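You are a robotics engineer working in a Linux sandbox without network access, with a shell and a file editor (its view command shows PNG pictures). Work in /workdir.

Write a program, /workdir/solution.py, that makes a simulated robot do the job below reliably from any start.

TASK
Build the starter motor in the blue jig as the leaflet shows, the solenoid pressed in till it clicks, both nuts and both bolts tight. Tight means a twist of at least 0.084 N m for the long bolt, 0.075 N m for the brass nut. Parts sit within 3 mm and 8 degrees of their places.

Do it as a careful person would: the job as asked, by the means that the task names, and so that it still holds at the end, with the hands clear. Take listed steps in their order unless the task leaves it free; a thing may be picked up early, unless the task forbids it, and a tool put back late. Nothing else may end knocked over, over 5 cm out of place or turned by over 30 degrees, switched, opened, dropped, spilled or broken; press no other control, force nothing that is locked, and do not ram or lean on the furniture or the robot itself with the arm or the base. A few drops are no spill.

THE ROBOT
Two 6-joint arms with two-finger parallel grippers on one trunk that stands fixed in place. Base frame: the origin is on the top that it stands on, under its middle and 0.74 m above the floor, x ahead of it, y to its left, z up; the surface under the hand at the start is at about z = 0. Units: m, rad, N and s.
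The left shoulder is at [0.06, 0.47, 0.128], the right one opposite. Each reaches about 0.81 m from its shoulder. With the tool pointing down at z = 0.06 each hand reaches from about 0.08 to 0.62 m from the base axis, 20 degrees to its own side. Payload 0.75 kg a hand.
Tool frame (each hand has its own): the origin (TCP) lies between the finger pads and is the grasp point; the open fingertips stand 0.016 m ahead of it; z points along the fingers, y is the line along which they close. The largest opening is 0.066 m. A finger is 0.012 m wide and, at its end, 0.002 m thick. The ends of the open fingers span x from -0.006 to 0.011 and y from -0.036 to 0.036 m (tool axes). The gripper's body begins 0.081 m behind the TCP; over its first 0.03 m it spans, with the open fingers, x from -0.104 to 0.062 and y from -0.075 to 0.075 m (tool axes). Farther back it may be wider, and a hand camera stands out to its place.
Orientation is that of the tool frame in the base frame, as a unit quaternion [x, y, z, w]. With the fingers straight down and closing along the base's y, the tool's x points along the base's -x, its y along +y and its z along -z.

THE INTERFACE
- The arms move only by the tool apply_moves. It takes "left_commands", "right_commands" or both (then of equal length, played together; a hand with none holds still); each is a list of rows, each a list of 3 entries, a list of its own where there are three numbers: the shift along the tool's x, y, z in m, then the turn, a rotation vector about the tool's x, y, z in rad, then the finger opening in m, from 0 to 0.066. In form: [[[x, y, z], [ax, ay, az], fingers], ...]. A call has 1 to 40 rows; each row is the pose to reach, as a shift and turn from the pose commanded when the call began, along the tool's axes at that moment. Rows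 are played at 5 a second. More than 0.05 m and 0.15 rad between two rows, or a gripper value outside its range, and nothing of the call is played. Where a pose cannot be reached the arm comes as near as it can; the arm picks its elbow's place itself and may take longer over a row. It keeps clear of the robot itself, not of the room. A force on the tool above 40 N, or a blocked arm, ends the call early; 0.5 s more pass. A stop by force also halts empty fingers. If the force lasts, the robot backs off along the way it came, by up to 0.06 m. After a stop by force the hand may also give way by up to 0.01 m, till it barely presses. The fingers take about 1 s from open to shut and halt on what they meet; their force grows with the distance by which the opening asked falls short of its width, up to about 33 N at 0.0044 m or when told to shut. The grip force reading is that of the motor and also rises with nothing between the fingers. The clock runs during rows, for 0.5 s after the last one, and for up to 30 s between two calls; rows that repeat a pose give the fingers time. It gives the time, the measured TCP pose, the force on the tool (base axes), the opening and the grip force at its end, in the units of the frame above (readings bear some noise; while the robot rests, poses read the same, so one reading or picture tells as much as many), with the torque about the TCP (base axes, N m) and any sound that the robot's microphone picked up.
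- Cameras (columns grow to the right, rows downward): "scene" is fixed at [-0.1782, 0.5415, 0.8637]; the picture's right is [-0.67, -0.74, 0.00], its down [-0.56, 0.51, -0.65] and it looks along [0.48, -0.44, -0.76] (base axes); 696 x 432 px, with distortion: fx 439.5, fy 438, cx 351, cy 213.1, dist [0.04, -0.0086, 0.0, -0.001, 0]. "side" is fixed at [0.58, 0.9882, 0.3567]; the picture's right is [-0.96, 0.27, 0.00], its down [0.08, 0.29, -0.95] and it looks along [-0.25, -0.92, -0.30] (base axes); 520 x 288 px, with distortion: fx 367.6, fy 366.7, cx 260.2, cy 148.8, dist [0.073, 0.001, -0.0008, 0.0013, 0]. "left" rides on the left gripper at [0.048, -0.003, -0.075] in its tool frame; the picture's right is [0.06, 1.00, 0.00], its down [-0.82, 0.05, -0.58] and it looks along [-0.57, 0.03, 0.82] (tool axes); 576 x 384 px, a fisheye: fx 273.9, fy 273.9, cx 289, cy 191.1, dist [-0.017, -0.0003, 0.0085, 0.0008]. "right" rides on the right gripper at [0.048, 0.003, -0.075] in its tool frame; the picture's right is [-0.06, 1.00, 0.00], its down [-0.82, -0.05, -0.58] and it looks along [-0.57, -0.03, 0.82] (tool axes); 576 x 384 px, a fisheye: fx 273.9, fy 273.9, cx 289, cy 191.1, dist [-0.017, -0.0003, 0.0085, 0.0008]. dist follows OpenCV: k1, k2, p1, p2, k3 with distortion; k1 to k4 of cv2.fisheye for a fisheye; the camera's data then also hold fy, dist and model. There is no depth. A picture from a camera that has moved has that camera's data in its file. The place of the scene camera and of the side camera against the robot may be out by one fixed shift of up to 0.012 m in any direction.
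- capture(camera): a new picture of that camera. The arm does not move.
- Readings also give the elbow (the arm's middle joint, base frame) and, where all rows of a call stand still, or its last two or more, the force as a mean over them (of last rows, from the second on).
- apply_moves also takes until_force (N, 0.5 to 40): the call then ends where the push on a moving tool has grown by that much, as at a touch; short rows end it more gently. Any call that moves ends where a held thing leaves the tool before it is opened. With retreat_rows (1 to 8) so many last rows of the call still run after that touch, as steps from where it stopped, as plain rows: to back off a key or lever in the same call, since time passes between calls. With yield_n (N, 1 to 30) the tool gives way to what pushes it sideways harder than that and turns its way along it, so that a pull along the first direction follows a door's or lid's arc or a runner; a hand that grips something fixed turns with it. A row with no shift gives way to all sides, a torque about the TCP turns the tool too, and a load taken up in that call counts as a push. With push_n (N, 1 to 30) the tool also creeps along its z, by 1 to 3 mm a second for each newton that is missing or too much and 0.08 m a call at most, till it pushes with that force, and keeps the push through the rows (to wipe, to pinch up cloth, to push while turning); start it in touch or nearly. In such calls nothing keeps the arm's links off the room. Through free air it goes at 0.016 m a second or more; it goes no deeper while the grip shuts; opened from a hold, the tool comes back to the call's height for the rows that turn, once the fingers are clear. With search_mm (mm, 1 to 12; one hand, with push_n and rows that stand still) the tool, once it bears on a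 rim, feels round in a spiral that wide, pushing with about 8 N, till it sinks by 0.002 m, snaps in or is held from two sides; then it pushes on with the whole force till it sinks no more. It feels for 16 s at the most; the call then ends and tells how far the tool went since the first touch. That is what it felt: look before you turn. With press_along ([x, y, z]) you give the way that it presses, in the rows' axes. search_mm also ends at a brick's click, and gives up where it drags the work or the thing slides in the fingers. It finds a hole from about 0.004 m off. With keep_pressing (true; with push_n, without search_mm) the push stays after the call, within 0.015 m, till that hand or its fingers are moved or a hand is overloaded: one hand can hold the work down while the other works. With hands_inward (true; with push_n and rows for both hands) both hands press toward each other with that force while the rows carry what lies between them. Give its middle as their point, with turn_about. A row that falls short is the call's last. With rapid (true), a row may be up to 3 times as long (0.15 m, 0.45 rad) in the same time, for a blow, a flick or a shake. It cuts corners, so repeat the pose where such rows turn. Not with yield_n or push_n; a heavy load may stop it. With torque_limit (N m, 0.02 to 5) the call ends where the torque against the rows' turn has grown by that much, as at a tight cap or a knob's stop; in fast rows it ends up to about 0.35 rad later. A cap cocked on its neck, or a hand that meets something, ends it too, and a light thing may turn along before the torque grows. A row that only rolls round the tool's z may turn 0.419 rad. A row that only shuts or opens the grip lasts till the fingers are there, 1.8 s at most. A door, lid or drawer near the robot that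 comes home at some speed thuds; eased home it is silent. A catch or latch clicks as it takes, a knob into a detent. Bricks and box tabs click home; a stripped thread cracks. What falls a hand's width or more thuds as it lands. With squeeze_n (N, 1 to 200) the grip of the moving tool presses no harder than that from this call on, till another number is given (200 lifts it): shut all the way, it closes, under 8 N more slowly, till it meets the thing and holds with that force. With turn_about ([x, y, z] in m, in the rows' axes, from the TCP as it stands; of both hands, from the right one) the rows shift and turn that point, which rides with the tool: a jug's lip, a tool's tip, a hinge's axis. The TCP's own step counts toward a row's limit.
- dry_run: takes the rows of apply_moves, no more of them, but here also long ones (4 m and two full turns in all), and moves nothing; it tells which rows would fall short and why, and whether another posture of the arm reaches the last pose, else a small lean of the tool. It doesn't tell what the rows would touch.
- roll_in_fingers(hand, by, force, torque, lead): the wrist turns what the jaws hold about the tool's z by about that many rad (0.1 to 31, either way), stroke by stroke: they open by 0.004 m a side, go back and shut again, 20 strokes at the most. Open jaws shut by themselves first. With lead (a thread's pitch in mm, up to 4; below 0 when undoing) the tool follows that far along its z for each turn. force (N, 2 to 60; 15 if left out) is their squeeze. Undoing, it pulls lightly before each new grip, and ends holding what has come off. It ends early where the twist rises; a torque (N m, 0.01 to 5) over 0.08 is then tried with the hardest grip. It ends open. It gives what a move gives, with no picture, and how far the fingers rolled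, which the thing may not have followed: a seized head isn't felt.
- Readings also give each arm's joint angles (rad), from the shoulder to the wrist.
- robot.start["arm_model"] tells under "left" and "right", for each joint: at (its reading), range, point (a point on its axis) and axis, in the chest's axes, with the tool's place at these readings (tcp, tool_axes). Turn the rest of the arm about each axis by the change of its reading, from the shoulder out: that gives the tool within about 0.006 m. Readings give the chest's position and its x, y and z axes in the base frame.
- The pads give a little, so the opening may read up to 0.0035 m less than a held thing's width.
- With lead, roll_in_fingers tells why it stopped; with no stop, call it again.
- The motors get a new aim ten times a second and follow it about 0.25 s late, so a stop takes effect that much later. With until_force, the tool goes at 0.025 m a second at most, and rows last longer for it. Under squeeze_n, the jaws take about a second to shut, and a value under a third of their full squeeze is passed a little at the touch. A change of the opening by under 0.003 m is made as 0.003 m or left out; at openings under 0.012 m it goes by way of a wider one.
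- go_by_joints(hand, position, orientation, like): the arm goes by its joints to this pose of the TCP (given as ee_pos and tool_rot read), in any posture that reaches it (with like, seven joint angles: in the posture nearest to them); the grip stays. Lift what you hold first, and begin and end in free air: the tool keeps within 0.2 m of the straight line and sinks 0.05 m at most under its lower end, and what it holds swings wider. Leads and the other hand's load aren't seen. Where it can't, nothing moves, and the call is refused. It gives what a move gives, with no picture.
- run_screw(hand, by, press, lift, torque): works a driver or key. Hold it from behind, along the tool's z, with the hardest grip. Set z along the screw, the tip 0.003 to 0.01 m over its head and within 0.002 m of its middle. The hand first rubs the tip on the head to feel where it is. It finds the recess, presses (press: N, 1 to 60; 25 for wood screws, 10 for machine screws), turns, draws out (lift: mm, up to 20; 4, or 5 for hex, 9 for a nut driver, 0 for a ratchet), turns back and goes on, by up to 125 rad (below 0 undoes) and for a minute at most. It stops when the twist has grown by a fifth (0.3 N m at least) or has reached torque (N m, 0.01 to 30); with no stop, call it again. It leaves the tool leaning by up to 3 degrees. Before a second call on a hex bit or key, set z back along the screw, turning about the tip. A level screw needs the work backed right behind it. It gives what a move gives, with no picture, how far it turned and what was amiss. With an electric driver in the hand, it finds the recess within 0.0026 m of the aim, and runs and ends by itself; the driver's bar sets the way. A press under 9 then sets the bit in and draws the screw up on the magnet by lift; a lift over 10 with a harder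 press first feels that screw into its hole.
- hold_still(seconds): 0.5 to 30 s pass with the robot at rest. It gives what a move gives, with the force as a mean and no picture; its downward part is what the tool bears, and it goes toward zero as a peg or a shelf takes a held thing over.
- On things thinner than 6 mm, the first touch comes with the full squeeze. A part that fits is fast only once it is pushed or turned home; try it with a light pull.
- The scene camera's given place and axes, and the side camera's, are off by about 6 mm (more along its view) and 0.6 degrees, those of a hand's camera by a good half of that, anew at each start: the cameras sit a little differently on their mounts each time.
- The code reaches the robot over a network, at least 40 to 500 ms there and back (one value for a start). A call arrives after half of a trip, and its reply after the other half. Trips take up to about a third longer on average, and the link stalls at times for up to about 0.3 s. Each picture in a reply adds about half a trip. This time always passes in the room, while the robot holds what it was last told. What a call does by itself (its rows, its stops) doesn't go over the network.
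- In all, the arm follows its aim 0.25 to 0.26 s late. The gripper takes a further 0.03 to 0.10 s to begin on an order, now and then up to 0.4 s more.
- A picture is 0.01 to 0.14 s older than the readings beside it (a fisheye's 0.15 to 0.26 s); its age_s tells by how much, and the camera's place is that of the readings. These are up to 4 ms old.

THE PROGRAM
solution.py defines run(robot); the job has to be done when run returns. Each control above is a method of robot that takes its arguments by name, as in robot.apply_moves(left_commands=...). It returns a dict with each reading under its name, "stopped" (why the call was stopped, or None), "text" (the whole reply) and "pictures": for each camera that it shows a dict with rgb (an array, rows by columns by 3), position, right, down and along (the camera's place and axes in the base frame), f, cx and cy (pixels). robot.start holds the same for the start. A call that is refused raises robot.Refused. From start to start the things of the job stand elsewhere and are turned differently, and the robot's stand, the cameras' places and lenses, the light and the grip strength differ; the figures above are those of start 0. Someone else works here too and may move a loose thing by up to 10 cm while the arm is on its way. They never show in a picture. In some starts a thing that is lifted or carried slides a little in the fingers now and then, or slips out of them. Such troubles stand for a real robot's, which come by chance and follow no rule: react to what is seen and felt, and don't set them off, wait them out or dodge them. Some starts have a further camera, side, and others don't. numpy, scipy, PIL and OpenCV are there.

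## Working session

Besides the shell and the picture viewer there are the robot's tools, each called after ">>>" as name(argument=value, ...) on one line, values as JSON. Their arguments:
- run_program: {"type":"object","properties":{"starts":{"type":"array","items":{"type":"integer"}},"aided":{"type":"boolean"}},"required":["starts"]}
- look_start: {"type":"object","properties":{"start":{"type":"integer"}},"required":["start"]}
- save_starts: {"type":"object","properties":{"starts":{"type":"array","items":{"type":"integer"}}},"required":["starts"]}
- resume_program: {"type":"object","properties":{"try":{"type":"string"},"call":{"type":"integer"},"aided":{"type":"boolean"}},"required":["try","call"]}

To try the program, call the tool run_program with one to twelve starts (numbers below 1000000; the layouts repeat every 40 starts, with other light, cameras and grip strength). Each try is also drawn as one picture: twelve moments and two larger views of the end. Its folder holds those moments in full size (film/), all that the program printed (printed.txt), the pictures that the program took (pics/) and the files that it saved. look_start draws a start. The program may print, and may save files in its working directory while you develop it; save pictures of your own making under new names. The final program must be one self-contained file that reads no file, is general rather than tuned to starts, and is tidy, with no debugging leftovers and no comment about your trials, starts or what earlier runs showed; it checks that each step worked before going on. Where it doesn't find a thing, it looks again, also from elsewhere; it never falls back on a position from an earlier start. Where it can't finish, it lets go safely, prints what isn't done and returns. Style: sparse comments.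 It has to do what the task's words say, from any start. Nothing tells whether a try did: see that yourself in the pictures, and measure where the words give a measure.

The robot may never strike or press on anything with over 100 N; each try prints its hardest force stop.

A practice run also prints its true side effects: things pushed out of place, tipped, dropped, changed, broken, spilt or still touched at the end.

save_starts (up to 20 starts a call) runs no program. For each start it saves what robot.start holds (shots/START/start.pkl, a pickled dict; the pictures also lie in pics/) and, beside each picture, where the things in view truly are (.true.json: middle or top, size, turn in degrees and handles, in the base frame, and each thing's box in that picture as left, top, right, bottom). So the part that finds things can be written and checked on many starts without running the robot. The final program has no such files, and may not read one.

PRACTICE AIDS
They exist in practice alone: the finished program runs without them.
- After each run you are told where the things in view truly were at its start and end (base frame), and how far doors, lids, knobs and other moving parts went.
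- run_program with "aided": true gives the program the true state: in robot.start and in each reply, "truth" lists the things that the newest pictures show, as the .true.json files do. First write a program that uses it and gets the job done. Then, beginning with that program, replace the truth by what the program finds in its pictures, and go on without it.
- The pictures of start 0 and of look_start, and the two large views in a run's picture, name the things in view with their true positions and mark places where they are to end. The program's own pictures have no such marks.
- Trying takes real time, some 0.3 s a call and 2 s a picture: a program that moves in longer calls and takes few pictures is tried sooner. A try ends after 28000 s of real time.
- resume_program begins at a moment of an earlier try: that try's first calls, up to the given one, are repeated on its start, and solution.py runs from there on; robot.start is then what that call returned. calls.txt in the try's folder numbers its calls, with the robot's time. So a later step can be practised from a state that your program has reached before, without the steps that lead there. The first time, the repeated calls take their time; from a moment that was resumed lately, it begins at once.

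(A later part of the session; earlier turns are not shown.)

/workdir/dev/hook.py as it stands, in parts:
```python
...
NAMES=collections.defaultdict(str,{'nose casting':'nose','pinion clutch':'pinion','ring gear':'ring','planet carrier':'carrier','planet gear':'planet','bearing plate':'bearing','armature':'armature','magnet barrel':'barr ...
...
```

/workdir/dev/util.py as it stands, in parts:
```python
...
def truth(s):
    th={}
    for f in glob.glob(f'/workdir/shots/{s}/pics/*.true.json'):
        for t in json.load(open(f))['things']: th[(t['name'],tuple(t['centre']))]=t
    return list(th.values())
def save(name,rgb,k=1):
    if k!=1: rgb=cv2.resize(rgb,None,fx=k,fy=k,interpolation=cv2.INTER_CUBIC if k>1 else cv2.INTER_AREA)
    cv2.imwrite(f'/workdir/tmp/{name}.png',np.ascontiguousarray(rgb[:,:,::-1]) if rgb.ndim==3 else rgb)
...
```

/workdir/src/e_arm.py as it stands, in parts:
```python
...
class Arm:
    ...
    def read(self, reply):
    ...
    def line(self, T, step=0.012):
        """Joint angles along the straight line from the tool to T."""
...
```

```bash
cd /workdir; cat src/h_plan.py src/j_screws.py
```

```text
# ---------------------------------------------------------------- choosing grasps

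BACK, HOVER = 0.055, 0.018
AZIMUTHS = np.arange(0, 360, 15)
TILTS = (0, 10, 20, 30, 40, 50, 60, 75, 90)
PICKING = ((0, 0.02, 0), (0, 0.012, 0.2), (0, 0.007, 0.6), (0.002, 0.012, 1.0), (0.002, 0.007, 1.4), (0.005, 0.012, 1.8))


class Pinch:
    """A band of a part (mm) for the fingers to close on, along its y turned by one of these angles."""

    def __init__(self, low, high, width, at=(0, 0), angles=AZIMUTHS, tilt=90, cost=0.0):
        self.low, self.high, self.width, self.at = low * MM, high * MM, width * MM, np.array(at) * MM
        self.angles, self.tilt, self.cost = angles, tilt, cost

    def tool(self, tilt, flip):
        along = np.clip((self.high - self.low) / 2, 0.003, 0.008)
        height = self.low + along * np.cos(tilt) + PAD_HALF * abs(np.sin(tilt))
        return shift(*self.at, height) @ rz(flip) @ ry(tilt) @ DOWN @ shift(-PAD, 0, along - TIP)


class Part:
    def __init__(self, weight, pinches, keyed=False, stands=True):
        self.weight, self.keyed, self.stands = weight, keyed, stands
        kinds = [(pinch, tilt, flip) for pinch in pinches for flip in ((0, np.pi) if pinch.at.any() else (0,))
                 for tilt in sorted({*TILTS, *np.negative(TILTS)}) if abs(tilt) <= pinch.tilt]
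        self.pinches = [kind[0] for kind in kinds]
        self.picking = [way for way in PICKING if way[0] < pinches[0].high - pinches[0].low - 0.0035]
        self.tools = spin(2, AZIMUTHS * DEG)[:, None] @ [pinch.tool(tilt * DEG, flip) for pinch, tilt, flip in kinds]
        self.widths = np.tile([pinch.width for pinch in self.pinches], (len(AZIMUTHS), 1))
        self.merit = np.array([np.where(np.isin(AZIMUTHS, pinch.angles), -pinch.cost - abs(tilt) / 50, -np.inf)
                               for pinch, tilt, _ in kinds]).T


SIXTHS, ASKEW = range(0, 360, 60), range(15, 360, 30)
PARTS = {
    'nose': Part(3, [Pinch(55, 66.6, 18.3, (0, 39.6), [270], 30), Pinch(55, 66.6, 6.1, (0, 33.5), [45, 60, 75, 90, 105, 120, 135], 30, 0.3)], keyed=True),
    'pinion': Part(2, [Pinch(63, 76, 25.8), Pinch(42, 56, 39.2, cost=0.5)]),
    'ring': Part(0.5, [Pinch(14, 25, 60, tilt=40)]),
    'carrier': Part(1, [Pinch(66.7, 76, 32.1, (-7.6, 0), [90, 210, 330], 50), Pinch(56, 65, 43.8, cost=0.5)], stands=False),
    'planet': Part(0.2, [Pinch(4, 12, 18, tilt=40)]),
    'bearing': Part(0.3, [Pinch(3, 10.5, 21, tilt=40)]),
    'armature': Part(4, [Pinch(91, 107, 27.8), Pinch(52, 70, 44.4, cost=0.5)], stands=False),
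    'barrel': Part(5.7, [Pinch(73, 90, 2.5, (0, 31.3), tilt=40)]),
    'plunger': Part(1.3, [Pinch(29, 44, 21.8)]),
    'solenoid': Part(6, [Pinch(47, 63, 53), Pinch(33, 49, 53, cost=0.1)], keyed=True),
    'brushes': Part(0.5, [Pinch(3, 11.6, 55.6, angles=[45, 135, 225, 315], tilt=50)], keyed=True),
    'cover': Part(0.7, [Pinch(27, 37.5, 20.2, tilt=50)], keyed=True),
    'nut': Part(0.1, [Pinch(3, 9, 12.8, angles=SIXTHS, tilt=40), Pinch(3, 9, 12.8, angles=ASKEW, tilt=40, cost=0.5)]),
    'bolt': Part(0.2, [Pinch(127.5, 134, 10.4, angles=SIXTHS, tilt=50), Pinch(127.5, 134, 10.4, angles=ASKEW, tilt=50, cost=0.5)],
                 stands=False),
}


LIFT = 0.03
REGRASP = 1.5
ANCHORS = [(0.19, 0), *[(x, side * y) for x, y in ((0.2, 0.16), (0.36, 0.2), (0.32, 0.34), (0.46, 0.1), (0.48, 0.33))
                        for side in (1, -1)]]


class Seat:
    """Where a part goes, in mm on another one: the heights at which to line it up, and how far it may slide home alone."""

    def __init__(self, name, on, place, gates, drop=0, slop=2.5, through=None, hides=()):
        self.name, self.place, self.gates = name, np.array(place) * MM, np.array(gates) * MM
        self.slop, self.hides, self.names = slop * MM, hides, (on, through or on)
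        self.ways = [(height * MM, 0.006, height / 12) for height in range(0, drop + 1, 3)]
        self.on = self.socket = self.thing = None
        self.yaw = 0.0

    def find_in(self, room):
        self.on, self.socket = (room.named(name)[0] for name in self.names)

    def at(self, height):
        """The part's pose at this height over the seat; high up it is in line with what it has to pass through."""
        T = upright(self.on.T) @ pose(self.place + height * EZ) @ rz(self.yaw)
        if height > self.gates[0] - 0.03:
            T[:2, 3] = apply(upright(self.socket.T), self.place)[:2]
        return T


def reachable(arm, tools, rise):
    """How easily the arm reaches these tool poses and those behind and above them: 0 at best, -inf if not at all."""
    q = arm.solve(np.array([tools, tools @ shift(z=-BACK), shift(z=rise) @ tools]))
    reach = slack(q).min(0)
    return np.where((reach > 0.03) & (np.abs(q - q[0]).max((0, -1)) < 0.9), np.minimum(reach / 0.25 - 1, 0), -np.inf)


def rate(room, arm, tools, widths, rise, ways, skip=(), wanted=True):
    """Rates tool poses, each with the best of the (height, spare opening, cost) ways that leave the hand room."""
    score = np.where(wanted, reachable(arm, tools, rise), -np.inf)
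    roomy, chosen = np.full(score.shape, -np.inf), np.zeros((*score.shape, 2))
    for height, spare, cost in ways:
        for width in np.unique(widths):
            k = np.isfinite(score) & (widths == width) & (roomy < -cost)
            if k.any():
                free = np.full(k.sum(), 0.004)
                for back in (0, 0.015, 0.035, BACK):
                    live = free > 0
                    if live.any():
                        q = arm.solve(shift(z=height) @ tools[k][live] @ shift(z=-back))
                        free[live] = np.minimum(free[live], room.clearance(
                            arm, q, min(width + spare, OPEN), 0.004, skip, np.zeros((0, 4)), load=False))
                merit = np.where(free > 0.0003, free / 0.004 - 1 - cost, -np.inf)
                chosen[k] = np.where((merit > roomy[k])[:, None], (height, spare), chosen[k])
                roomy[k] = np.maximum(roomy[k], merit)
    return score + roomy, chosen


def swing(thing, T, tools):
    """The cost of the part's weight turning it about the fingers' closing line."""
    lever = apply(T, thing.shape.centre) - (tools @ (PAD, 0, 0.01, 1))[..., :3]
    return (PARTS[thing.name].weight * (np.cross(lever, EZ) * tools[..., :3, 1]).sum(-1) / 0.06) ** 2


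def roll_of(q):
    return q[..., 5] - q[..., 0]


def free_spots(room, thing, radius):
    """Places on the bench with room for the part, from one side to the other."""
    grid = np.stack(np.meshgrid(np.arange(0.14, 0.6, 0.01), np.arange(-0.45, 0.46, 0.01)), -1).reshape(-1, 2)
    taken = np.concatenate([apply(t.T, t.shape.skin[:400])[:, :2] for t in room.things if t is not thing])
    free = np.minimum(cKDTree(taken).query(grid)[0],
                      (np.linalg.norm(grid[:, None] - POSTS[:, :2], axis=-1) - POSTS[:, 3]).min(1)) - radius
    merit = np.where(free > 0.015, np.minimum(free, 0.07), -1) - 0.35 * np.linalg.norm(grid - np.array(ANCHORS)[:, None], axis=-1)
    return thinned(grid[merit.argmax(1)], 0.05)


class Plan:
    """The ways to bring a part to its seat: at once, or by setting it down to take it anew."""

    def __init__(self, room, thing, seat):
        self.room, self.thing, self.seat, self.part = room, thing, seat, PARTS[thing.name]
        for arm in room.arms:
            arm.forget()
        seat.yaw, self.lift = 0.0, room.lift(thing)
        self.seats = np.array([rate(room, arm, seat.at(0) @ self.part.tools, self.part.widths, seat.gates[0] + HOVER, seat.ways,
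                                    [thing], np.isfinite(self.part.merit) | (not self.part.keyed))[0] for arm in room.arms])
        self.seat_rolls = np.array([roll_of(arm.solve(seat.at(0) @ self.part.tools)) for arm in room.arms])
        self.rests = None

    def grasps(self, T, lift=LIFT, wanted=True):
        """Rates every grasp of both arms for the part at this pose."""
        part, was = self.part, self.thing.T
        self.thing.T, held = T, [arm.held for arm in self.room.arms]
        for arm in self.room.arms:
            arm.held = None
        scores, ways = zip(*(rate(self.room, arm, T @ part.tools, part.widths, lift, part.picking,
                                  wanted=np.isfinite(part.merit) & wanted) for arm in self.room.arms))
        for arm, thing in zip(self.room.arms, held):
            arm.held = thing
        self.thing.T = was
        return np.array(scores) - swing(self.thing, T, T @ part.tools), np.array(ways)

    def straight_in(self, T):
        """Rates every grasp for the way from this pose to the seat."""
        rolls = np.array([roll_of(arm.solve(T @ self.part.tools)) for arm in self.room.arms])
        if self.part.keyed:
            return self.part.merit + self.seats - 0.04 * (rolls - self.seat_rolls) ** 2
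        return self.part.merit + (self.seats[:, None] - 0.04 * (rolls[:, :, None] - self.seat_rolls[:, None]) ** 2).max(2)

    def lay_out(self):
        """Lists poses in which to set the part down, and rates grasps there by reach alone."""
        thing, part, shape = self.thing, self.part, self.thing.shape
        attitudes = [shape.resting(EZ)] * part.stands
        for up in (thing.T[2, :3], unit(thing.T[2, :3] * [1, 1, 0] + 1e-3 * EX)):
            rest = shape.resting(up)
            if 1 < lean_of(rest) < 2.4 and len(attitudes) == part.stands:
                attitudes.append(rest)
        self.rests, tables = [], []
        for rest in attitudes:
            tools = rest @ part.tools
            lowest = np.array([[(hand_points(width + 0.012)[0] @ T[2, :3]).min() + T[2, 3] for T, width in zip(*row)]
                               for row in zip(tools, part.widths)])
            k = np.isfinite(part.merit) & (lowest > -0.003)
            radius = np.linalg.norm(apply(rest, shape.skin)[:, :2], axis=1).max()
            for spot in free_spots(self.room, thing, radius):
                for yaw in np.arange(12) * np.pi / 6:
                    T, table = shift(*spot) @ rz(yaw), np.full((2, *k.shape), -np.inf, 'f4')
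                    table[:, k] = [reachable(arm, T @ tools[k], LIFT) - swing(thing, rest, tools[k]) for arm in self.room.arms]
                    self.rests.append(T @ rest)
                    tables.append(table)
        self.rests, self.tables = np.array(self.rests), np.array(tables)
        self.checked = np.zeros(len(tables), bool)
        self.last_leg = np.array([(table + self.straight_in(T)).max() for T, table in zip(self.rests, tables)])

    def best_rest(self, arrival):
        """The best pose to set the part down in, given the rating of the way to each; with its rating."""
        if self.rests is None:
            self.lay_out()
        for _ in range(12):
            onward = (self.tables + self.last_leg[:, None, None, None]).max(0) + self.part.merit - REGRASP
            score = arrival() + np.maximum(self.last_leg, (self.tables + onward).max((1, 2, 3))) - REGRASP
            n = score.argmax()
            if self.checked[n] or not np.isfinite(score[n]):
                return n, score[n]
            self.tables[n], self.checked[n] = self.grasps(self.rests[n], LIFT, np.isfinite(self.tables[n]).any(0))[0], True
            self.last_leg[n] = (self.tables[n] + self.straight_in(self.rests[n])).max()
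        score = np.where(self.checked, score, -np.inf)
        return score.argmax(), score.max()

    def pick(self):
        """The arm, the grasp, its (height, spare opening), and whether it leads straight to the seat."""
        picks, ways = self.grasps(self.thing.T, self.lift)
        score, direct = picks + self.straight_in(self.thing.T), True
        if score.max() < -REGRASP - 1 and np.isfinite(picks).any():
            n, worth = self.best_rest(lambda: (self.tables + picks + self.part.merit).max((1, 2, 3)))
            if worth > score.max():
                score, direct = picks + self.part.merit + self.tables[n], False
        if not np.isfinite(score.max()):
            raise Trouble(f'no grasp was found for the {self.thing.name}')
        side, *k = np.unravel_index(score.argmax(), score.shape)
        log('plan', self.room.arms[side].name, k, direct, score.max(), self.part.merit[tuple(k)], ways[side][tuple(k)] / MM)
        return self.room.arms[side], tuple(k), ways[side][tuple(k)], direct

    def reach_with(self, arm, goals, rise, ways):
        """Rates these poses of the held part for the grip that the arm has on it."""
        tools = goals @ inv(arm.grip)
        score, chosen = rate(self.room, arm, tools, np.full(len(goals), arm.width), rise, ways)
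        return score - 0.04 * (roll_of(arm.solve(tools)) - roll_of(arm.q)) ** 2, chosen

    def way_in(self, arm):
        """Turns the seat to suit the present grip; gives the (height, spare opening) to let go at, if it can be reached."""
        seat = self.seat
        seat.yaw = 0.0
        yaws = np.zeros(1) if self.part.keyed else np.arange(48) * np.pi / 24
        score, ways = self.reach_with(arm, seat.at(0) @ spin(2, yaws), seat.gates[0] + HOVER, seat.ways)
        log('insert', score.max(), ways[score.argmax()] / MM)
        seat.yaw = yaws[score.argmax()]
        return tuple(ways[score.argmax()]) if np.isfinite(score.max()) else None

    def goal_on_bench(self, arm):
        if self.rests is None:
            self.lay_out()
        arrival, ways = self.reach_with(arm, self.rests, LIFT, [(0, 0.012, 0), (0, 0.006, 0.3), (0.004, 0.006, 1.5)])
        n, worth = self.best_rest(lambda: arrival)
        n = n if np.isfinite(worth) else arrival.argmax()
        log('rest', worth, tw(self.rests[n]), self.last_leg[n], self.checked.sum())
        if not np.isfinite(arrival[n]):
            raise Trouble(f'no place was found to set the {self.thing.name} down')
        return self.rests[n], ways[n]


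# ---------------------------------------------------------------- nuts and bolts

class Thread:
    """A screw's pitch, flats and the height for the fingertips (mm), and the twist (N m) to give it."""

    def __init__(self, pitch, flats, hold, deep, twist):
        self.pitch, self.flats, self.hold, self.deep, self.twist = pitch * MM, flats * MM, hold * MM, deep * MM, twist


THREADS = {'nut': Thread(1.25, 13, 4, 2.8, 0.12), 'bolt': Thread(0.8, 10, 128.5, 127.5, 0.12)}
SIXTH, ENGAGED = np.pi / 3, 0.007


class Screwing:
    """Runs a screw down to its home and tightens it, with strokes of the wrist."""

    def __init__(self, fitter, seat):
        self.fitter, self.room, self.screw, self.seat = fitter, fitter.room, seat.thing, seat
        self.thread = THREADS[seat.name]
        self.height, self.spare = seat.thing.T[2, 3] - self.home[2, 3], self.thread.flats + 0.0065
        self.hold = self.thread.hold
        self.arm, self.slant = self.choose_hand()

    @property
    def home(self):
        return self.seat.at(-ENGAGED)

    def posture(self, arm, slant, back=0.0):
        """Joint angles that put the wrist's axis through the screw's flats."""
        flats = shift(*self.home[:3, 3]) @ shift(z=self.height + self.hold + 0.002)
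        return arm.solve(flats @ slant @ shift(z=0.002 - TIP - back - arm.tip[2, 3]) @ arm.tip)

    def choose_hand(self):
        tilts, ways = (a.ravel() for a in np.meshgrid(np.arange(0, 33, 1.5) * DEG, AZIMUTHS * DEG))
        slants, scores = spin(2, ways) @ spin(1, tilts) @ spin(2, -ways) @ DOWN, []
        for arm in self.room.arms:
            arm.forget()
            q = np.array([self.posture(arm, slants, back) for back in (0, 0.012)]) * [1, 1, 1, 1, 1, 0]
            reach = slack(q).min(0)
            scores.append(np.where(reach > 0.02, 0.5 * np.minimum(reach, 0.15) - tilts, -np.inf))
        side, k = np.unravel_index(np.argmax(scores), (2, len(slants)))
        if not np.isfinite(scores[side][k]):
            raise Trouble(f'neither hand can turn the {self.screw.name}')
        log('driver', side, tilts[k] / DEG, scores[side][k])
        return self.room.arms[side], slants[k]

    def window(self):
        """The longest span of the wrist that starts on two flats and keeps the fingers free and level."""
        arm = self.arm
        q = self.posture(arm, self.slant)
        flat = wrap(q[5] + heading(arm.frames(q)[-1][:3, 1]) - heading(self.screw.T[:3, 1]), SIXTH)
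        steps = np.arange(-42, 42)
        steps = steps[np.abs(flat + steps * SIXTH / 12) < 2.9]
        q = np.c_[np.tile(q[:5], (len(steps), 1)), flat + steps * SIXTH / 12]
        free = np.min([self.room.clearance(arm, q, gap, 0.003, [self.screw]) for gap in (self.thread.flats, self.spare)], 0)
        rocking = 0.3 if self.height > 0.0015 else 0.2
        merit = np.minimum(free / 0.001, (rocking - np.abs(arm.frames(q)[-1][:, 2, 1])) / 0.03)
        spans = [(min(merit[i:j + 1].min(), 1) * 100 + j - i + min(merit[i:j + 1].min(), 2) - abs(q[i, 5] - arm.q[5]) / 10, i, j)
                 for i in np.flatnonzero(steps % 12 == 0) for j in range(i + 5, min(i + 60, len(q) - 1) + 1)]
        _, i, j = max(spans)
        return q[i, 5], q[j, 5]

    def look(self, doubt):
        """Measures how high the screw stands and where the hand is."""
        screw, views = self.screw, [View(self.arm), View(self.room.other(self.arm))]
        start = shift(z=self.height) @ pose(self.home[:3, 3], screw.T[:3, :3])
        guess = Guess(start, (0.0003, 0.0003, doubt), (0.003, 0.003, 0.1))
        sights = self.fitter.study(views, {screw: [guess]}, self.seat.socket)
        log('  look', self.height / MM, tw(inv(self.home) @ guess.T), *[agreement(sights, screw, v) for v in views], dev_screw(screw))
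        screw.T, self.height = guess.T, guess.T[2, 3] - self.home[2, 3]

    def centre(self):
        arm = self.arm
        for _ in range(3):
            q = np.r_[self.posture(arm, self.slant)[:5], arm.q[5]]
            miss = (arm.frames(q)[-1] - arm.tool)[:3, 3]
            log('  centre', miss / MM)
            if norm(miss) < 0.001:
                break
            arm.follow([q], 0.03)

    def tighten(self, last):
        """Turns on with the hardest grip; tells whether the twist stopped that twice running."""
        arm, stops = self.arm, 0
        arm.set_fingers(0, squeeze_n=200)
        while stops < 2 and arm.q[5] < last - 0.1:
            free = arm.roll(min(last, arm.q[5] + 0.35), 0.04, torque_limit=self.thread.twist)
            stops = 0 if free else stops + 1
            log('  tighten', free, arm.q[5] / DEG, arm.gap / MM, arm.torque[2])
        return stops == 2

    def stroke(self):
        """Grips the flats and turns; tells by how much, and whether the screw came tight."""
        arm, screw, thread = self.arm, self.screw, self.thread
        self.hold = thread.deep if self.height < 0.0015 else thread.hold
        first, last = self.window()
        arm.roll(first)
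        self.centre()
        arm.relax(0, squeeze_n=10)
        start, tight = arm.q[5], False
        if abs(arm.gap - thread.flats) < 0.002:
            step = 0.15 if self.height < 0.001 + (last - first) * thread.pitch / 6 else 0.4
            tight = not arm.roll(last, step, torque_limit=0.05) and self.tighten(last)
        turned, held = arm.q[5] - start, abs(arm.gap - thread.flats) < 0.002
        log('stroke', first / DEG, last / DEG, turned / DEG, tight, arm.gap / MM, arm.force, (arm.tool[2, 3] - TIP - self.home[2, 3] - self.height - self.hold) / MM)
        if held:
            self.height -= turned * thread.pitch / (2 * np.pi)
            screw.T = pose(screw.T[:3, 3], rz(heading(arm.tool[:3, 1]) - np.pi / 2)[:3, :3])
        arm.relax(self.spare, squeeze_n=200)
        return turned * held, tight and held

    def run(self, short=None):
        """Tells whether the screw is home and tight, or as far short of that as asked."""
        arm, room, screw = self.arm, self.room, self.screw
        q = np.r_[self.posture(arm, self.slant)[:5], 0]
        self.fitter.watch(arm, apply(screw.T, self.hold * EZ), [arm.q, q], arm.frames(q)[-1][:3, 1])
        arm.set_fingers(self.spare + 0.006)
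        room.travel(arm, np.r_[self.posture(arm, self.slant, 0.012)[:5], self.window()[0]])
        self.look(0.002)
        self.centre()
        arm.set_fingers(self.spare)
        rolled, idle, tight = 0, 0, False
        while idle < 5 and not tight and not (short and self.height < short):
            if not rolled:
                before = self.height
            turned, tight = self.stroke()
            rolled += max(turned, 0.01)
            if tight or turned < 0.3 or rolled > 5:
                self.look(0.0007)
                idle = 0 if before - self.height > self.thread.pitch * 0.4 else idle + 1
                rolled = 0
        arm.go(arm.tool @ shift(z=-0.025), 0.06)
        screw.T = pose(self.seat.at(self.height - ENGAGED)[:3, 3], screw.T[:3, :3])
        return (tight or short) and self.height < 0.0025
```

```bash
cd /workdir; cat src/c_models.py; cat dev/s0.py dev/x7.py dev/go.sh
```

```text
PINS = [polar(51.8, 180), polar(51.8, -54.4)]
EARS = [(0, 42), (0, -42)]
SIDE_BORE = (63.9, 0)
STUDS = [(2.1, 15.9), (2.1, -15.9)]
PLANET_PINS = [polar(15.2, a) for a in (90, 210, 330)]
EYE = (63.9 + 2.1, 15.9)


def finger(side):
    """One finger in the tool's axes, with the inner face of its tip at y = 0."""
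    def piece(*corners):
        faces = [(x, 0.098 * (16 - z), 0.9 + 24.9 * (16 - max(z, -35)) / 50, z) for x, z in corners]
        return Convex(DARK, [(x, side * y, z) for x, inner, outer, z in faces for y in (inner, outer)])

    knee, back = (17.5, -37), (-22.3, -37)
    return Shape([piece((-3.1, 16), (7.6, 16), knee, back),
                  piece(knee, (25, -44), (26, -49), (23, -53), (-25.5, -53), back),
                  piece((19, -53), (19, -81), (-19, -81), (-19, -53))], 1.2, 1)


def make_fingerp():
    return finger(1)


def make_fingerm():
    return finger(-1)


def make_jig():
    return Shape([
        block(BLUE, -94.8, 105, -65.9, 60, 0, 7.8, rounded=7.9),
        block(BLUE, -65.5, 59.9, -49.4, -40.1, 7.8, 46.3), block(BLUE, -65.5, 59.9, 34.4, 43.7, 7.8, 46.3),
        block(BLUE, -69.7, 63.9, -55.9, 48.1, 46.3, 53.7, rounded=6), tube(CUT, 28.3, 46.3, 53.7),
        *[Turned(STEEL, [(0, 53.7), (4, 53.7), (4, 59.6), (2.4, 62.4), (0, 62.4)], at) for at in PINS],
        *[tube(STEEL, 6.8, 7.8, 9, at=(x, y)) for x in (-83, 93.2) for y in (-54.1, 48.1)]], 3, 1.5)


def make_nose():
    return Shape([
        tube(STEEL, 24.7, 0, 12), plate(STEEL, [(0, 0, 39.9), *[(x, y, 11.2) for x, y in PINS]], 12, 19.3),
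        tube(STEEL, 35.2, 19.3, 56.2), plate(STEEL, [(0, 0, 36.8), (*SIDE_BORE, 29)], 56.2, 66.5),
        *[plate(STEEL, [(x, y, 7.8), (x, y * 0.75, 10.9)], 56.2, 66.5) for x, y in EARS],
        tube(STEEL, 23.7, 40.1, 56.2, at=SIDE_BORE), tube(STEEL, 1.8, 66.5, 70.8, at=(84.9, 0)),
        Turned(CUT, [(0, 0), (16.7, 0), (16.7, 31.5), (22, 31.5), (26.8, 29.8), (26.8, 53.6), (30.5, 53.6),
                     (30.5, 66.5), (0, 66.5)]),
        tube(CUT, 15.2, 57.6, 66.5, at=SIDE_BORE), tube(CUT, 11.8, 41.2, 57.6, at=SIDE_BORE),
        *[tube(CUT, 4.9, 12, 19.3, at=at) for at in PINS], *[tube(CUT, 3.5, 56.2, 66.5, at=at) for at in EARS]])


def make_pinion():
    return Shape([
        tube(DARK, 11.3, 0, 24.8), tube(DARK, 7.8, 24.8, 32.1),
        Turned(OLIVE, [(0, 32.1), (15.8, 32.1), (19.6, 35.2), (19.6, 55.8), (18.1, 58.3), (0, 58.3)]),
        tube(STEEL, 12.9, 58.3, 76),
        Turned(CUT, [(0, 0), (5.9, 0), (5.9, 73.5), (8, 76), (0, 76)])], 1.5, 0.7)


def make_ring():
    return Shape([
        tube(CREAM, 30, 0, 25), tube(CUT, 27.4, 22, 25), tube(CUT, 24.2, 4.2, 22),
        tube(CUT, 6.5, 0, 4.2)], 1.5, 0.7)


def make_carrier():
    return Shape([
        tube(STEEL, 5.5, 0, 61), tube(STEEL, 21.9, 61, 64.7),
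        *[Turned(STEEL, [(0, 64.7), (2.9, 64.7), (2.9, 75.3), (2.9 - 1.2, 75.3 + 1.3), (0, 75.3 + 1.3)], at)
          for at in PLANET_PINS]], 1.2, 0.6)


def make_planet():
    return Shape([tube(DARK, 9.9, 0, 12), Turned(COPPER, [(2.4, 0), (5, 0), (5, 12.4), (2.4, 12.4)]),
                  tube(CUT, 2.4, 0, 13)], 1, 0.5)


def make_bearing():
    return Shape([tube(WHITE, 26.9, 0, 2), tube(WHITE, 10.5, 2, 10.5),
                  Turned(CUT, [(0, 0), (6.8, 0), (6.8, 7.5), (8.1, 10.5), (0, 10.5)])], 1.5, 0.5)


def make_armature():
    return Shape([
        tube(DARK, 5.4, 0, 12.5), tube(STEEL, 5.6, 12.5, 24.5),
        Turned(COPPER, [(0, 24.5), (14.8, 24.5), (19.1, 27.6), (22.1, 33.4), (0, 33.4)]), tube(STEEL, 22.2, 33.4, 71.9),
        Turned(COPPER, [(0, 71.9), (20.1, 71.9), (20.6, 79), (13.9, 87.6), (13.9, 107.2), (0, 107.2)]),
        Turned(STEEL, [(0, 107.2), (3.9, 107.2), (3.9, 119), (4.1, 120), (0, 120)])], 1.5, 0.7)


def make_barrel():
    return Shape([tube(DARK, 32.6, 0, 90, 30.1), tube(DARK, 30.1, 22.9, 68.1, 23.4)], 2, 0.8)


def make_plunger():
    return Shape([Turned(STEEL, [(0, 0), (10.9 - 1.5, 0), (10.9, 1.5), (10.9, 42.5), (10.9 - 1.5, 44), (0, 44)])], 1.2, 0.6)


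def make_solenoid():
    return Shape([
        tube(STEEL, 14.4, 0, 6.4, 11.5),
        Turned(GOLD, [(0, 6.4), (26.4 - 1, 6.4), (26.4, 6.4 + 1), (26.4, 62.6), (24.8, 64.8), (0, 64.8)]),
        Turned(DARK, [(0, 64.8), (24.8, 64.8), (24.8, 74.1), (23.4, 75.8), (0, 75.8)]),
        *[tube(DARK, 7.7, 75.8, 79.4, at=at) for at in STUDS],
        *[Turned(COPPER, [(0, 79.4), (3.9, 79.4), (3.9, 96.1), (2.7, 97.7), (0, 97.7)], at) for at in STUDS],
        block(BRASS, 12.8, 12.8 + 1, -3, 3, 75.8, 84.7), tube(CUT, 2.3, 6.4, 11, at=(21.1, 0))], 1.5, 0.7,
        paint=prism(WHITE, [polar(r, a) for r in (24, 40) for a in (-135, -45)], 41, 61.5))


def make_brushes():
    holders = ((OLIVE, 45), (DARK, 135), (OLIVE, 225), (DARK, 315))
    pigtail = [(21.8, -0.5, 11.9), (21.6, 9.3, 14.8), (13.8, 21.6, 3.7)]
    return Shape([
        tube(OLIVE, 32.8, 0, 2.8, 15.2), tube(DARK, 29.6, -4.2, 0, 26),
        *[block(stuff, 16.8, 27.8, -5.8, 5.8, 2.8, 11.9, degrees=angle) for stuff, angle in holders],
        *[piece for _, angle in holders[:3] for piece in wire(COPPER, 1.3, *apply(rz(angle * DEG), pigtail))],
        block(DARK, 25.3, 39.2, -5.4, 5.4, 4.8, 12.3, degrees=6.7),
        *wire(DARK, 2.6, (39, 5, 9), (44.3, 5.9, 5.8), (47.2, 8, -8.4), (54, 11.7, -12.2)),
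        tube(COPPER, 8.5, -15.4, -15.4 + 1.2, 5.3, at=EYE)], 1.5, 0.6)


def make_cover():
    notch = (-30, 55.9)
    return Shape([
        tube(DARK, 35.4, 0, 22.9, 33.3), prism(CUT, [(0, 0), *[polar(60, a) for a in notch]], 0, 22.9),
        *[block(DARK, 33.3, 35.4, 0, side, 0, 22.9, degrees=a) for a, side in zip(notch, (-0.8, 0.8))],
        Turned(DARK, [(0, 22.9), (35.4, 22.9), (35.4, 23.2), (10.1, 25.6), (10.1, 37.5), (0, 37.5)]),
        *[tube(DARK, 7.4, 5.3, 24.5, 4.2, at) for at in EARS]], 1.5, 0.7)


def make_nut():
    return Shape([Turned(BRASS, [(0, 0), (8.4, 0), (8.4, 0.2), (6, 2.5), (0, 2.6)]), hexagon(BRASS, 12.5, 1, 9.1), tube(CUT, 4.1, 0, 9.1)], 0.8, 0.4)


def make_bolt():
    return Shape([tube(STEEL, 2.5, 0, 125.4), tube(STEEL, 6.7, 125.4, 125.4 + 1.5), hexagon(STEEL, 10.4, 125.4 + 1.5, 134)], 1, 0.5)


def make_palm():
    return Shape([block(DARK, -24, 24, -78, 78, -112, -80), block(DARK, -30, 30, -32, 32, -260, -112),
                  block(DARK, 24, 64, -14, 14, -100, -66), block(DARK, -106, -30, -42, 42, -150, -104)], 12, 4)


def make_rack():
    return Shape([block(WOOD, -30, 30, -115, 115, 0, 42),
                  *[tube(CUT, r, 4, 42, at=(0, y)) for y, r in ((-78, 13), (0, 7), (78, 7))]], 4, 2)


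def make_pad():
    return Shape([block(WOOD, -38, 38, -38, 38, 0, 24)], 3, 2)


def make_stand():
    return Shape([block(WOOD, -45, 45, -28, 28, 0, 42),
                  *[tube(CUT, 3.5, 4, 42, at=(x, 0)) for x in (-22, 22)]], 3, 1.5)


def make_leaflet():
    return Shape([Convex(WHITE, [(x, y, z) for x, z in ((0, 0), (155, 260), (175, 260), (175, 0)) for y in (-200, 200)])], 20, 8)


@functools.cache
def shape_of(name):
    return globals()['make_' + name]()
exec(open('/workdir/dev/off.py').read())
STARTS=[2,19,34,7,11,23,24,38,30,5,14,10]
def data(s): return restore(glob.glob(f'/workdir/runs/050_start{s}/state_*.pkl')[0],None)
RESUME=None
def run(robot):
    robot=Proxy(robot); Dev.pics=False
    try:
        room=wake(robot); views=[]
        for arm in room.arms: views+=look_round(room,arm)
        log('views',len(views))
        checkpoint((room,views,list(Dev.all.values())),'survey')
    except Exception: traceback.print_exc(file=sys.stdout)
#!/bin/bash
# go.sh RUN CALL extra-python files...
echo -e "\nRESUME=$( [ "$1" = - ] && echo None || echo "'$(ls -d /workdir/runs/$1* | head -1)/state_$2.pkl'")\n$3" > /workdir/dev/opt.py
shift 3; python3 /workdir/dev/build.py hook.py "$@" opt.py; python3 -c "import ast;ast.parse(open('/workdir/solution.py').read())"
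```

```bash
cd /workdir; cat dev/hook.py dev/x4.py; cat dev/lib.py dev/util.py | head -120
```

```text
# ---- dev hooks
import pickle, time, os, sys, io, traceback
np.set_printoptions(precision=1, suppress=True, linewidth=170)
import collections
NAMES=collections.defaultdict(str,{'nose casting':'nose','pinion clutch':'pinion','ring gear':'ring','planet carrier':'carrier','planet gear':'planet','bearing plate':'bearing','armature':'armature','magnet barrel':'barrel','solenoid plunger':'plunger','brush plate':'brushes','brush cover':'cover','new solenoid':'solenoid','long bolt':'bolt','brass nut':'nut','square block':'pad','bolt block':'stand'})
class Dev: calls=0; t0=time.time(); simt=0; truth=[]; n=0; wait=0; log=None; pics=True; met=set(); all={}
def log(*a):
    if Dev.log is None: Dev.log=open('log.txt','a')
    print(f'[{Dev.calls} {Dev.simt:.0f}s]',*[f'{x:.2f}' if isinstance(x,float) else x for x in a],file=Dev.log,flush=True)
def tw(T): x=untwist(T); return np.r_[x[:3]/MM,x[3:]/DEG]
class Proxy:
    def __init__(s,r): s._r=r; s.start=r.start; s.Refused=r.Refused; Dev.truth=r.start.get('truth',[])
    def __getattr__(s,n):
        f=getattr(s._r,n)
        def g(**k):
            t=time.time(); r=f(**k); Dev.wait+=time.time()-t; Dev.calls+=1; Dev.simt=r.get('time',Dev.simt)
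            if r.get('truth'):
                Dev.truth=r['truth']
                for t in Dev.truth:
                    Dev.all[t['name'],tuple(t['centre'])]=t
                    if t['name'] not in Dev.met: Dev.met.add(t['name']); open('met.txt','a').write(str(t)+'\n')
            odd=[l for l in r['text'].split('\n') if not l.startswith(('left_','right_','time','chest','left ','right ')) and l.strip()]
            if r['stopped'] or (odd and n!='capture'): log('  reply',n,r['stopped'],' | '.join(odd)[:400])
            return r
        return g
class Pk(pickle.Pickler):
    def persistent_id(s,o):
        if isinstance(o,Proxy): return 'robot'
        if isinstance(o,Shape): return next(n[5:] for n in list(globals()) if n.startswith('make_') and n[5:] in Dev.shapes and shape_of(n[5:]) is o)
        if isinstance(o,type) and o.__name__ in globals() and globals()[o.__name__] is o and o.__module__==Arm.__module__: return 'class:'+o.__name__
Dev.shapes={n[5:] for n in list(globals()) if n.startswith('make_') and n!='make_way'}
def checkpoint(obj,tag):
    with open(f'state_{Dev.calls}.pkl','wb') as f: Pk(f).dump((obj,Dev.calls))
    log('CHECKPOINT',tag,Dev.calls,f'real {time.time()-Dev.t0:.0f} wait {Dev.wait:.0f} cpu {time.process_time():.0f}')
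def restore(path,robot):
    u=pickle.Unpickler(open(path,'rb')); 
    class U(pickle.Unpickler):
        def persistent_load(s,k): return robot if k=='robot' else globals()[k[6:]] if k.startswith('class:') else shape_of(k)
    obj,Dev.calls=U(open(path,'rb')).load(); return obj
def overlay(sights,tag):
    pics={}
    for s in sights: pics.setdefault(id(s.picture),[]).append(s)
    Dev.n+=1; out=[]
    for ss in pics.values():
        pic=ss[0].picture; im=cv2.resize((255*(pic.rgb/255.)**0.75).astype(np.uint8),None,fx=2,fy=2,interpolation=cv2.INTER_CUBIC)
        for s in ss:
            if len(s.k)<1: continue
            uv=((pic.pixels(apply(s.relative(),s.shape.points[s.k]))+0.25)*2).round().astype(int); uv=uv[((uv>=0)&(uv<pic.size*2-1)).all(1)]
            c=(255,0,0) if any(isinstance(l,Guess) for l in s.place) else (0,255,0)
            im[uv[:,1],uv[:,0]]=c; im[uv[:,1],uv[:,0]+1]=c; im[uv[:,1]+1,uv[:,0]]=c
        out.append(im[:768,:1152])
    if out: os.makedirs('ov',exist_ok=True); cv2.imwrite(f'ov/{Dev.calls:04d}_{Dev.n}{tag}.jpg',np.hstack(out)[:,:,::-1],[1,88])
_fit=fit
def fit(sights,guesses,*a,**k):
    _fit(sights,guesses,*a,**k)
    if Dev.pics: overlay(sights,'')
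_learn=Arm.learn
def learn(self,q,tool,spread):
    a=tw(inv(self.frames(q)[-1])@tool); _learn(self,q,tool,spread); log('learn',self.name,a,'->',tw(inv(self.frames(q)[-1])@tool))
Arm.learn=learn
def truepose(t):
    sh=shape_of(NAMES[t['name']]); R=rz(t['yaw']*DEG)
    if t['name']=='brush plate': R=R@turn(-t['tilt']*DEG*np.cross(EZ,unit((*EYE,0))))
    return pose(t['centre'])@R@pose(-sh.middle)

_route=Room.route
def route(self,arm,goal,level,*a):
    t=time.process_time(); p=_route(self,arm,goal,level,*a)
    if arm.held: T=arm.frames(p)[-1]@arm.grip; log('route',level,len(p),'tilt',float(np.arccos(np.clip(T[:,2,2],-1,1)).max()/DEG),arm.q,goal,time.process_time()-t)
    return p
Room.route=route

WEIGH=True
def weigh(arm,T):
    if not WEIGH or PARTS[arm.held.name].weight<1: return
    fs=[]
    for z in (0.03,0.0,0.03,0.0): arm.go(shift(z=z)@T,0.06); fs.append(arm.force[2])
    log('weigh',arm.held.name,np.array(fs),np.mean(fs))

def dev_screw(s): return [(t['centre'][2],t['yaw']) for t in Dev.truth if NAMES[t['name']]==s.name and norm(t['centre']-s.middle)<0.016]

def dev_true(room,thing,T):
    n=[t for t in Dev.truth if t['name']=='nose casting']; mine=room.named('nose')
    if n and mine and mine[0].seated: Dev.off=mine[0].middle-n[0]['centre']
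    m=apply(T,thing.shape.middle)-getattr(Dev,'off',0)
    return [('est-true',(m-t['centre'])/MM,t['tilt'],round(lean_of(T)/DEG,1)) for t in Dev.truth if NAMES[t['name']]==thing.name and norm(t['centre']-m)<0.02]

RESUME=None; PRE=''; STOP=0; MAXTROUBLE=2
class Halt(Exception): pass
def dev_trouble(job):
    Dev.troubles=getattr(Dev,'troubles',0)+1
    if Dev.troubles>MAXTROUBLE: raise Halt()
def run(robot):
    robot=Proxy(robot)
    try:
        job=restore(RESUME,robot)
        if isinstance(job,Fitter):
            f=job; job=Job(f.room); job.todo=job.todo[-5:]
            for t in f.room.things: t.lost=False
            for a in f.room.arms: a.sighted=None
        room=job.room; exec(PRE)
        while len(job.todo)>STOP:
            action,seat=job.todo[0]; checkpoint(job,action+' '+seat.name); getattr(job,action)(seat); name=job.todo.pop(0)[1].name
            log('TRUTH',[(t['centre'],t['yaw'],t['tilt']) for t in Dev.truth if NAMES[t['name']] in (name,seat.socket.name)])
        checkpoint(job,'end')
    except Exception: traceback.print_exc(file=sys.stdout)
import glob,pickle,json,time,sys,os
for _f in sorted(glob.glob('/workdir/src/[a-y]_*.py')): exec(compile(open(_f).read(),_f,'exec'))
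np.set_printoptions(precision=2,suppress=True,linewidth=170)
from util import save,tile,start,truth,loadpic
def crop(pic,M,shape,n=300,half=None,marks=(),gamma=0.75,centre=None):
    c=apply(M,shape.middle if centre is None else centre); half=half or shape.radius*1.0
    d=unit(c); up=M[:3,2]
    if abs(d@up)>0.97: up=np.array([0,1.,0])
    r=unit(np.cross(d,up)); dn=np.cross(d,r); f=half/norm(c)
    u,v=np.meshgrid(np.linspace(-f,f,n),np.linspace(-f,f,n))
    uv=pic.pixels(d+u[...,None]*r+v[...,None]*dn).astype('f4')
    im=(255*(cv2.remap(pic.rgb,uv,None,cv2.INTER_CUBIC)/255.)**gamma).astype(np.uint8)
    for P,col in marks:
        q=np.c_[P@r,P@dn]/(P@d)[:,None]; q=((q/f+1)/2*(n-1)).round().astype(int)
        q=q[((q>=0)&(q<n-1)).all(1)]; im[q[:,1],q[:,0]]=col; im[q[:,1],q[:,0]+1]=col
    return im
def draw(s,n=300,**kw):
    M=s.relative(); k=outline(s.picture,s.shape,M,[(sh,inv(s.product(s.camera))@s.product(ch)) for sh,ch in s.screens],most=3000)
    return crop(s.picture,M,s.shape,n,marks=[(apply(M,s.shape.points[k]),(255,0,0))],**kw)
def label(im,t):
    cv2.putText(im,str(t),(2,12),0,0.42,(0,0,0),3); cv2.putText(im,str(t),(2,12),0,0.42,(255,255,0),1); return im
import numpy as np, cv2, json, pickle, glob, os
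from scipy.spatial.transform import Rotation as Rot
np.set_printoptions(precision=4,suppress=True,linewidth=170)
def loadpic(path):
    d=json.load(open(path[:-4]+'.json')); d['rgb']=cv2.imread(path)[:,:,::-1].copy()
    for k in ('position','right','down','along','dist'): d[k]=np.array(d[k],float)
    return d
def camR(p): return np.array([p['right'],p['down'],p['along']]).T
def project(p,X):
    X=np.asarray(X,float); c=(X-p['position'])@camR(p); k=p['dist']
    if p['model']=='fisheye':
        r=np.hypot(c[...,0],c[...,1]); th=np.arctan2(r,c[...,2]); t2=th*th
        s=th*(1+t2*(k[0]+t2*(k[1]+t2*(k[2]+t2*k[3]))))/np.maximum(r,1e-12)
        x,y=c[...,0]*s,c[...,1]*s
    else:
        a,b=c[...,0]/c[...,2],c[...,1]/c[...,2]; r2=a*a+b*b; s=1+r2*(k[0]+r2*(k[1]+r2*k[4]))
        x=a*s+2*k[2]*a*b+k[3]*(r2+2*a*a); y=b*s+k[2]*(r2+2*b*b)+2*k[3]*a*b
    return np.stack([p['cx']+p['f']*x,p['cy']+p['fy']*y],-1)
def ray(p,uv):
    uv=np.asarray(uv,float); x=(uv[...,0]-p['cx'])/p['f']; y=(uv[...,1]-p['cy'])/p['fy']; k=p['dist']
    if p['model']=='fisheye':
        td=np.hypot(x,y); th=td.copy()
        for _ in range(8):
            t2=th*th; th=td/(1+t2*(k[0]+t2*(k[1]+t2*(k[2]+t2*k[3]))))
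        s=np.sin(th)/np.maximum(td,1e-12); c=np.stack([x*s,y*s,np.cos(th)],-1)
    else:
        a,b=x.copy(),y.copy()
        for _ in range(10):
            r2=a*a+b*b; s=1+r2*(k[0]+r2*(k[1]+r2*k[4]))
            a,b=(x-2*k[2]*a*b-k[3]*(r2+2*a*a))/s,(y-k[2]*(r2+2*b*b)-2*k[3]*a*b)/s
        c=np.stack([a,b,np.ones_like(a)],-1); c/=np.linalg.norm(c,axis=-1,keepdims=True)
    return c@camR(p).T
def onplane(p,uv,z=0):
    d=ray(p,uv); return p['position']+d*((z-p['position'][2])/d[...,2])[...,None]
def ortho(p,x0,x1,y0,y1,res=0.001,z=0):
    xs=np.arange(x1,x0,-res); ys=np.arange(y1,y0,-res)
    X=np.stack([*np.meshgrid(xs,ys,indexing='ij'),np.full((len(xs),len(ys)),z)],-1)
    uv=project(p,X).astype(np.float32)
    return cv2.remap(p['rgb'],uv[...,0],uv[...,1],cv2.INTER_CUBIC)
def start(s): return pickle.load(open(f'/workdir/shots/{s}/start.pkl','rb'))
def truth(s):
    th={}
    for f in glob.glob(f'/workdir/shots/{s}/pics/*.true.json'):
        for t in json.load(open(f))['things']: th[(t['name'],tuple(t['centre']))]=t
    return list(th.values())
def save(name,rgb,k=1):
    if k!=1: rgb=cv2.resize(rgb,None,fx=k,fy=k,interpolation=cv2.INTER_CUBIC if k>1 else cv2.INTER_AREA)
    cv2.imwrite(f'/workdir/tmp/{name}.png',np.ascontiguousarray(rgb[:,:,::-1]) if rgb.ndim==3 else rgb)
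def tile(ims,cols):
    h=max(i.shape[0] for i in ims); w=max(i.shape[1] for i in ims); rows=(len(ims)+cols-1)//cols
    out=np.zeros((rows*h,cols*w,3),np.uint8)
    for k,i in enumerate(ims):
        if i.ndim==2: i=np.dstack([i]*3)
        out[k//cols*h:k//cols*h+i.shape[0],k%cols*w:k%cols*w+i.shape[1]]=i
    return out
```

```bash
cd /workdir; cat dev/off.py; ls runs | tail -20; ls runs/050_start2 | head; ls runs/050_start2/pics | wc -l; du -sh runs; df -h /workdir | tail -1; nproc; free -m
```

```text
import sys,os,glob
sys.path.insert(0,'/workdir/dev')
exec(open('/workdir/dev/lib.py').read())
os.chdir('/workdir/tmp')
exec(open('/workdir/dev/hook.py').read())
log=lambda *a: print(*[f'{x:.2f}' if isinstance(x,float) else x for x in a])
def load(run,call): return restore(glob.glob(f'/workdir/runs/{run}*/state_{call}.pkl')[0],None)
042_start10
043_start10
044_start10
045_start10
046_start10
047_start10
048_start10
049_start10
050_start10
050_start11
050_start14
050_start19
050_start2
050_start23
050_start24
050_start30
050_start34
050_start38
050_start5
050_start7
calls.txt
film
film.png
log.txt
met.txt
pics
printed.txt
solution.py
state_67.pkl
62
1.3G	runs
/dev/vda        252G  3.1G   79G   4% /
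2
               total        used        free      shared  buff/cache   available
Mem:            3984         280        3790          13          75        3704
Swap:              0           0           0
```

View /workdir/start0/pics/000_scene.png

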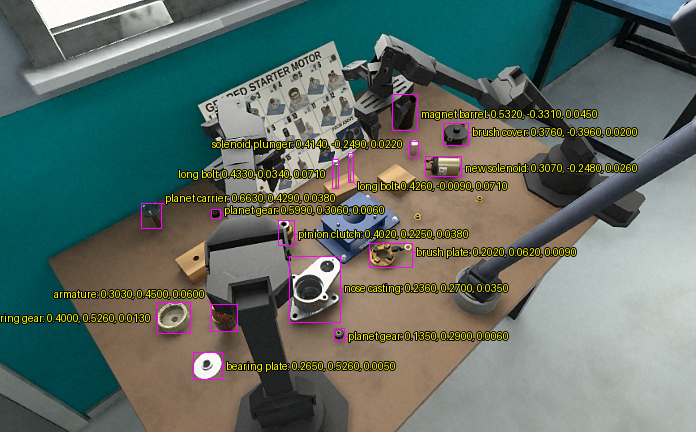

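```bash
cd /workdir/dev; cat > t1.py <<'E'
exec(open('/workdir/dev/off.py').read())
im=np.full((760,1400,3),255,np.uint8)
P=lambda x,y:(int(700-y*1000),int(730-x*1000))
for x in np.arange(0,0.71,0.1): cv2.line(im,P(x,.7),P(x,-.7),(220,220,220)); cv2.putText(im,f'{x:.1f}',P(x,.69),0,0.4,(0,0,0))
for y in np.arange(-.6,0.61,0.1): cv2.line(im,P(0,y),P(.7,y),(220,220,220)); cv2.putText(im,f'{y:.1f}',P(0,y),0,0.4,(0,0,0))
cols={}
import colorsys
cnt=collections.Counter()
for s in range(40):
    for t in truth(s):
        n=NAMES[t['name']] or t['name']; cnt[n]+=1
        c=cols.setdefault(n,tuple(int(200*v) for v in colorsys.hsv_to_rgb(len(cols)*0.381%1,1,1)))
        cv2.putText(im,n[:3],P(t['centre'][0]-0.004,t['centre'][1]+0.01),0,0.35,c,1)
save('a',im); print(cnt)
print(truth(0)[0])
E
python3 t1.py
```

```text
Counter({'planet': 120, 'bolt': 80, 'nose': 40, 'pinion': 40, 'ring': 40, 'carrier': 40, 'bearing': 40, 'armature': 40, 'barrel': 40, 'plunger': 40, 'brushes': 40, 'cover': 40, 'solenoid': 40})
{'name': 'nose casting', 'centre': [0.236, 0.27, 0.035], 'size': [0.156, 0.104, 0.07], 'yaw': -78.0, 'tilt': 0, 'foot_top_z': [0.0, 0.07], 'box': [180, -116, 371, -13]}
```

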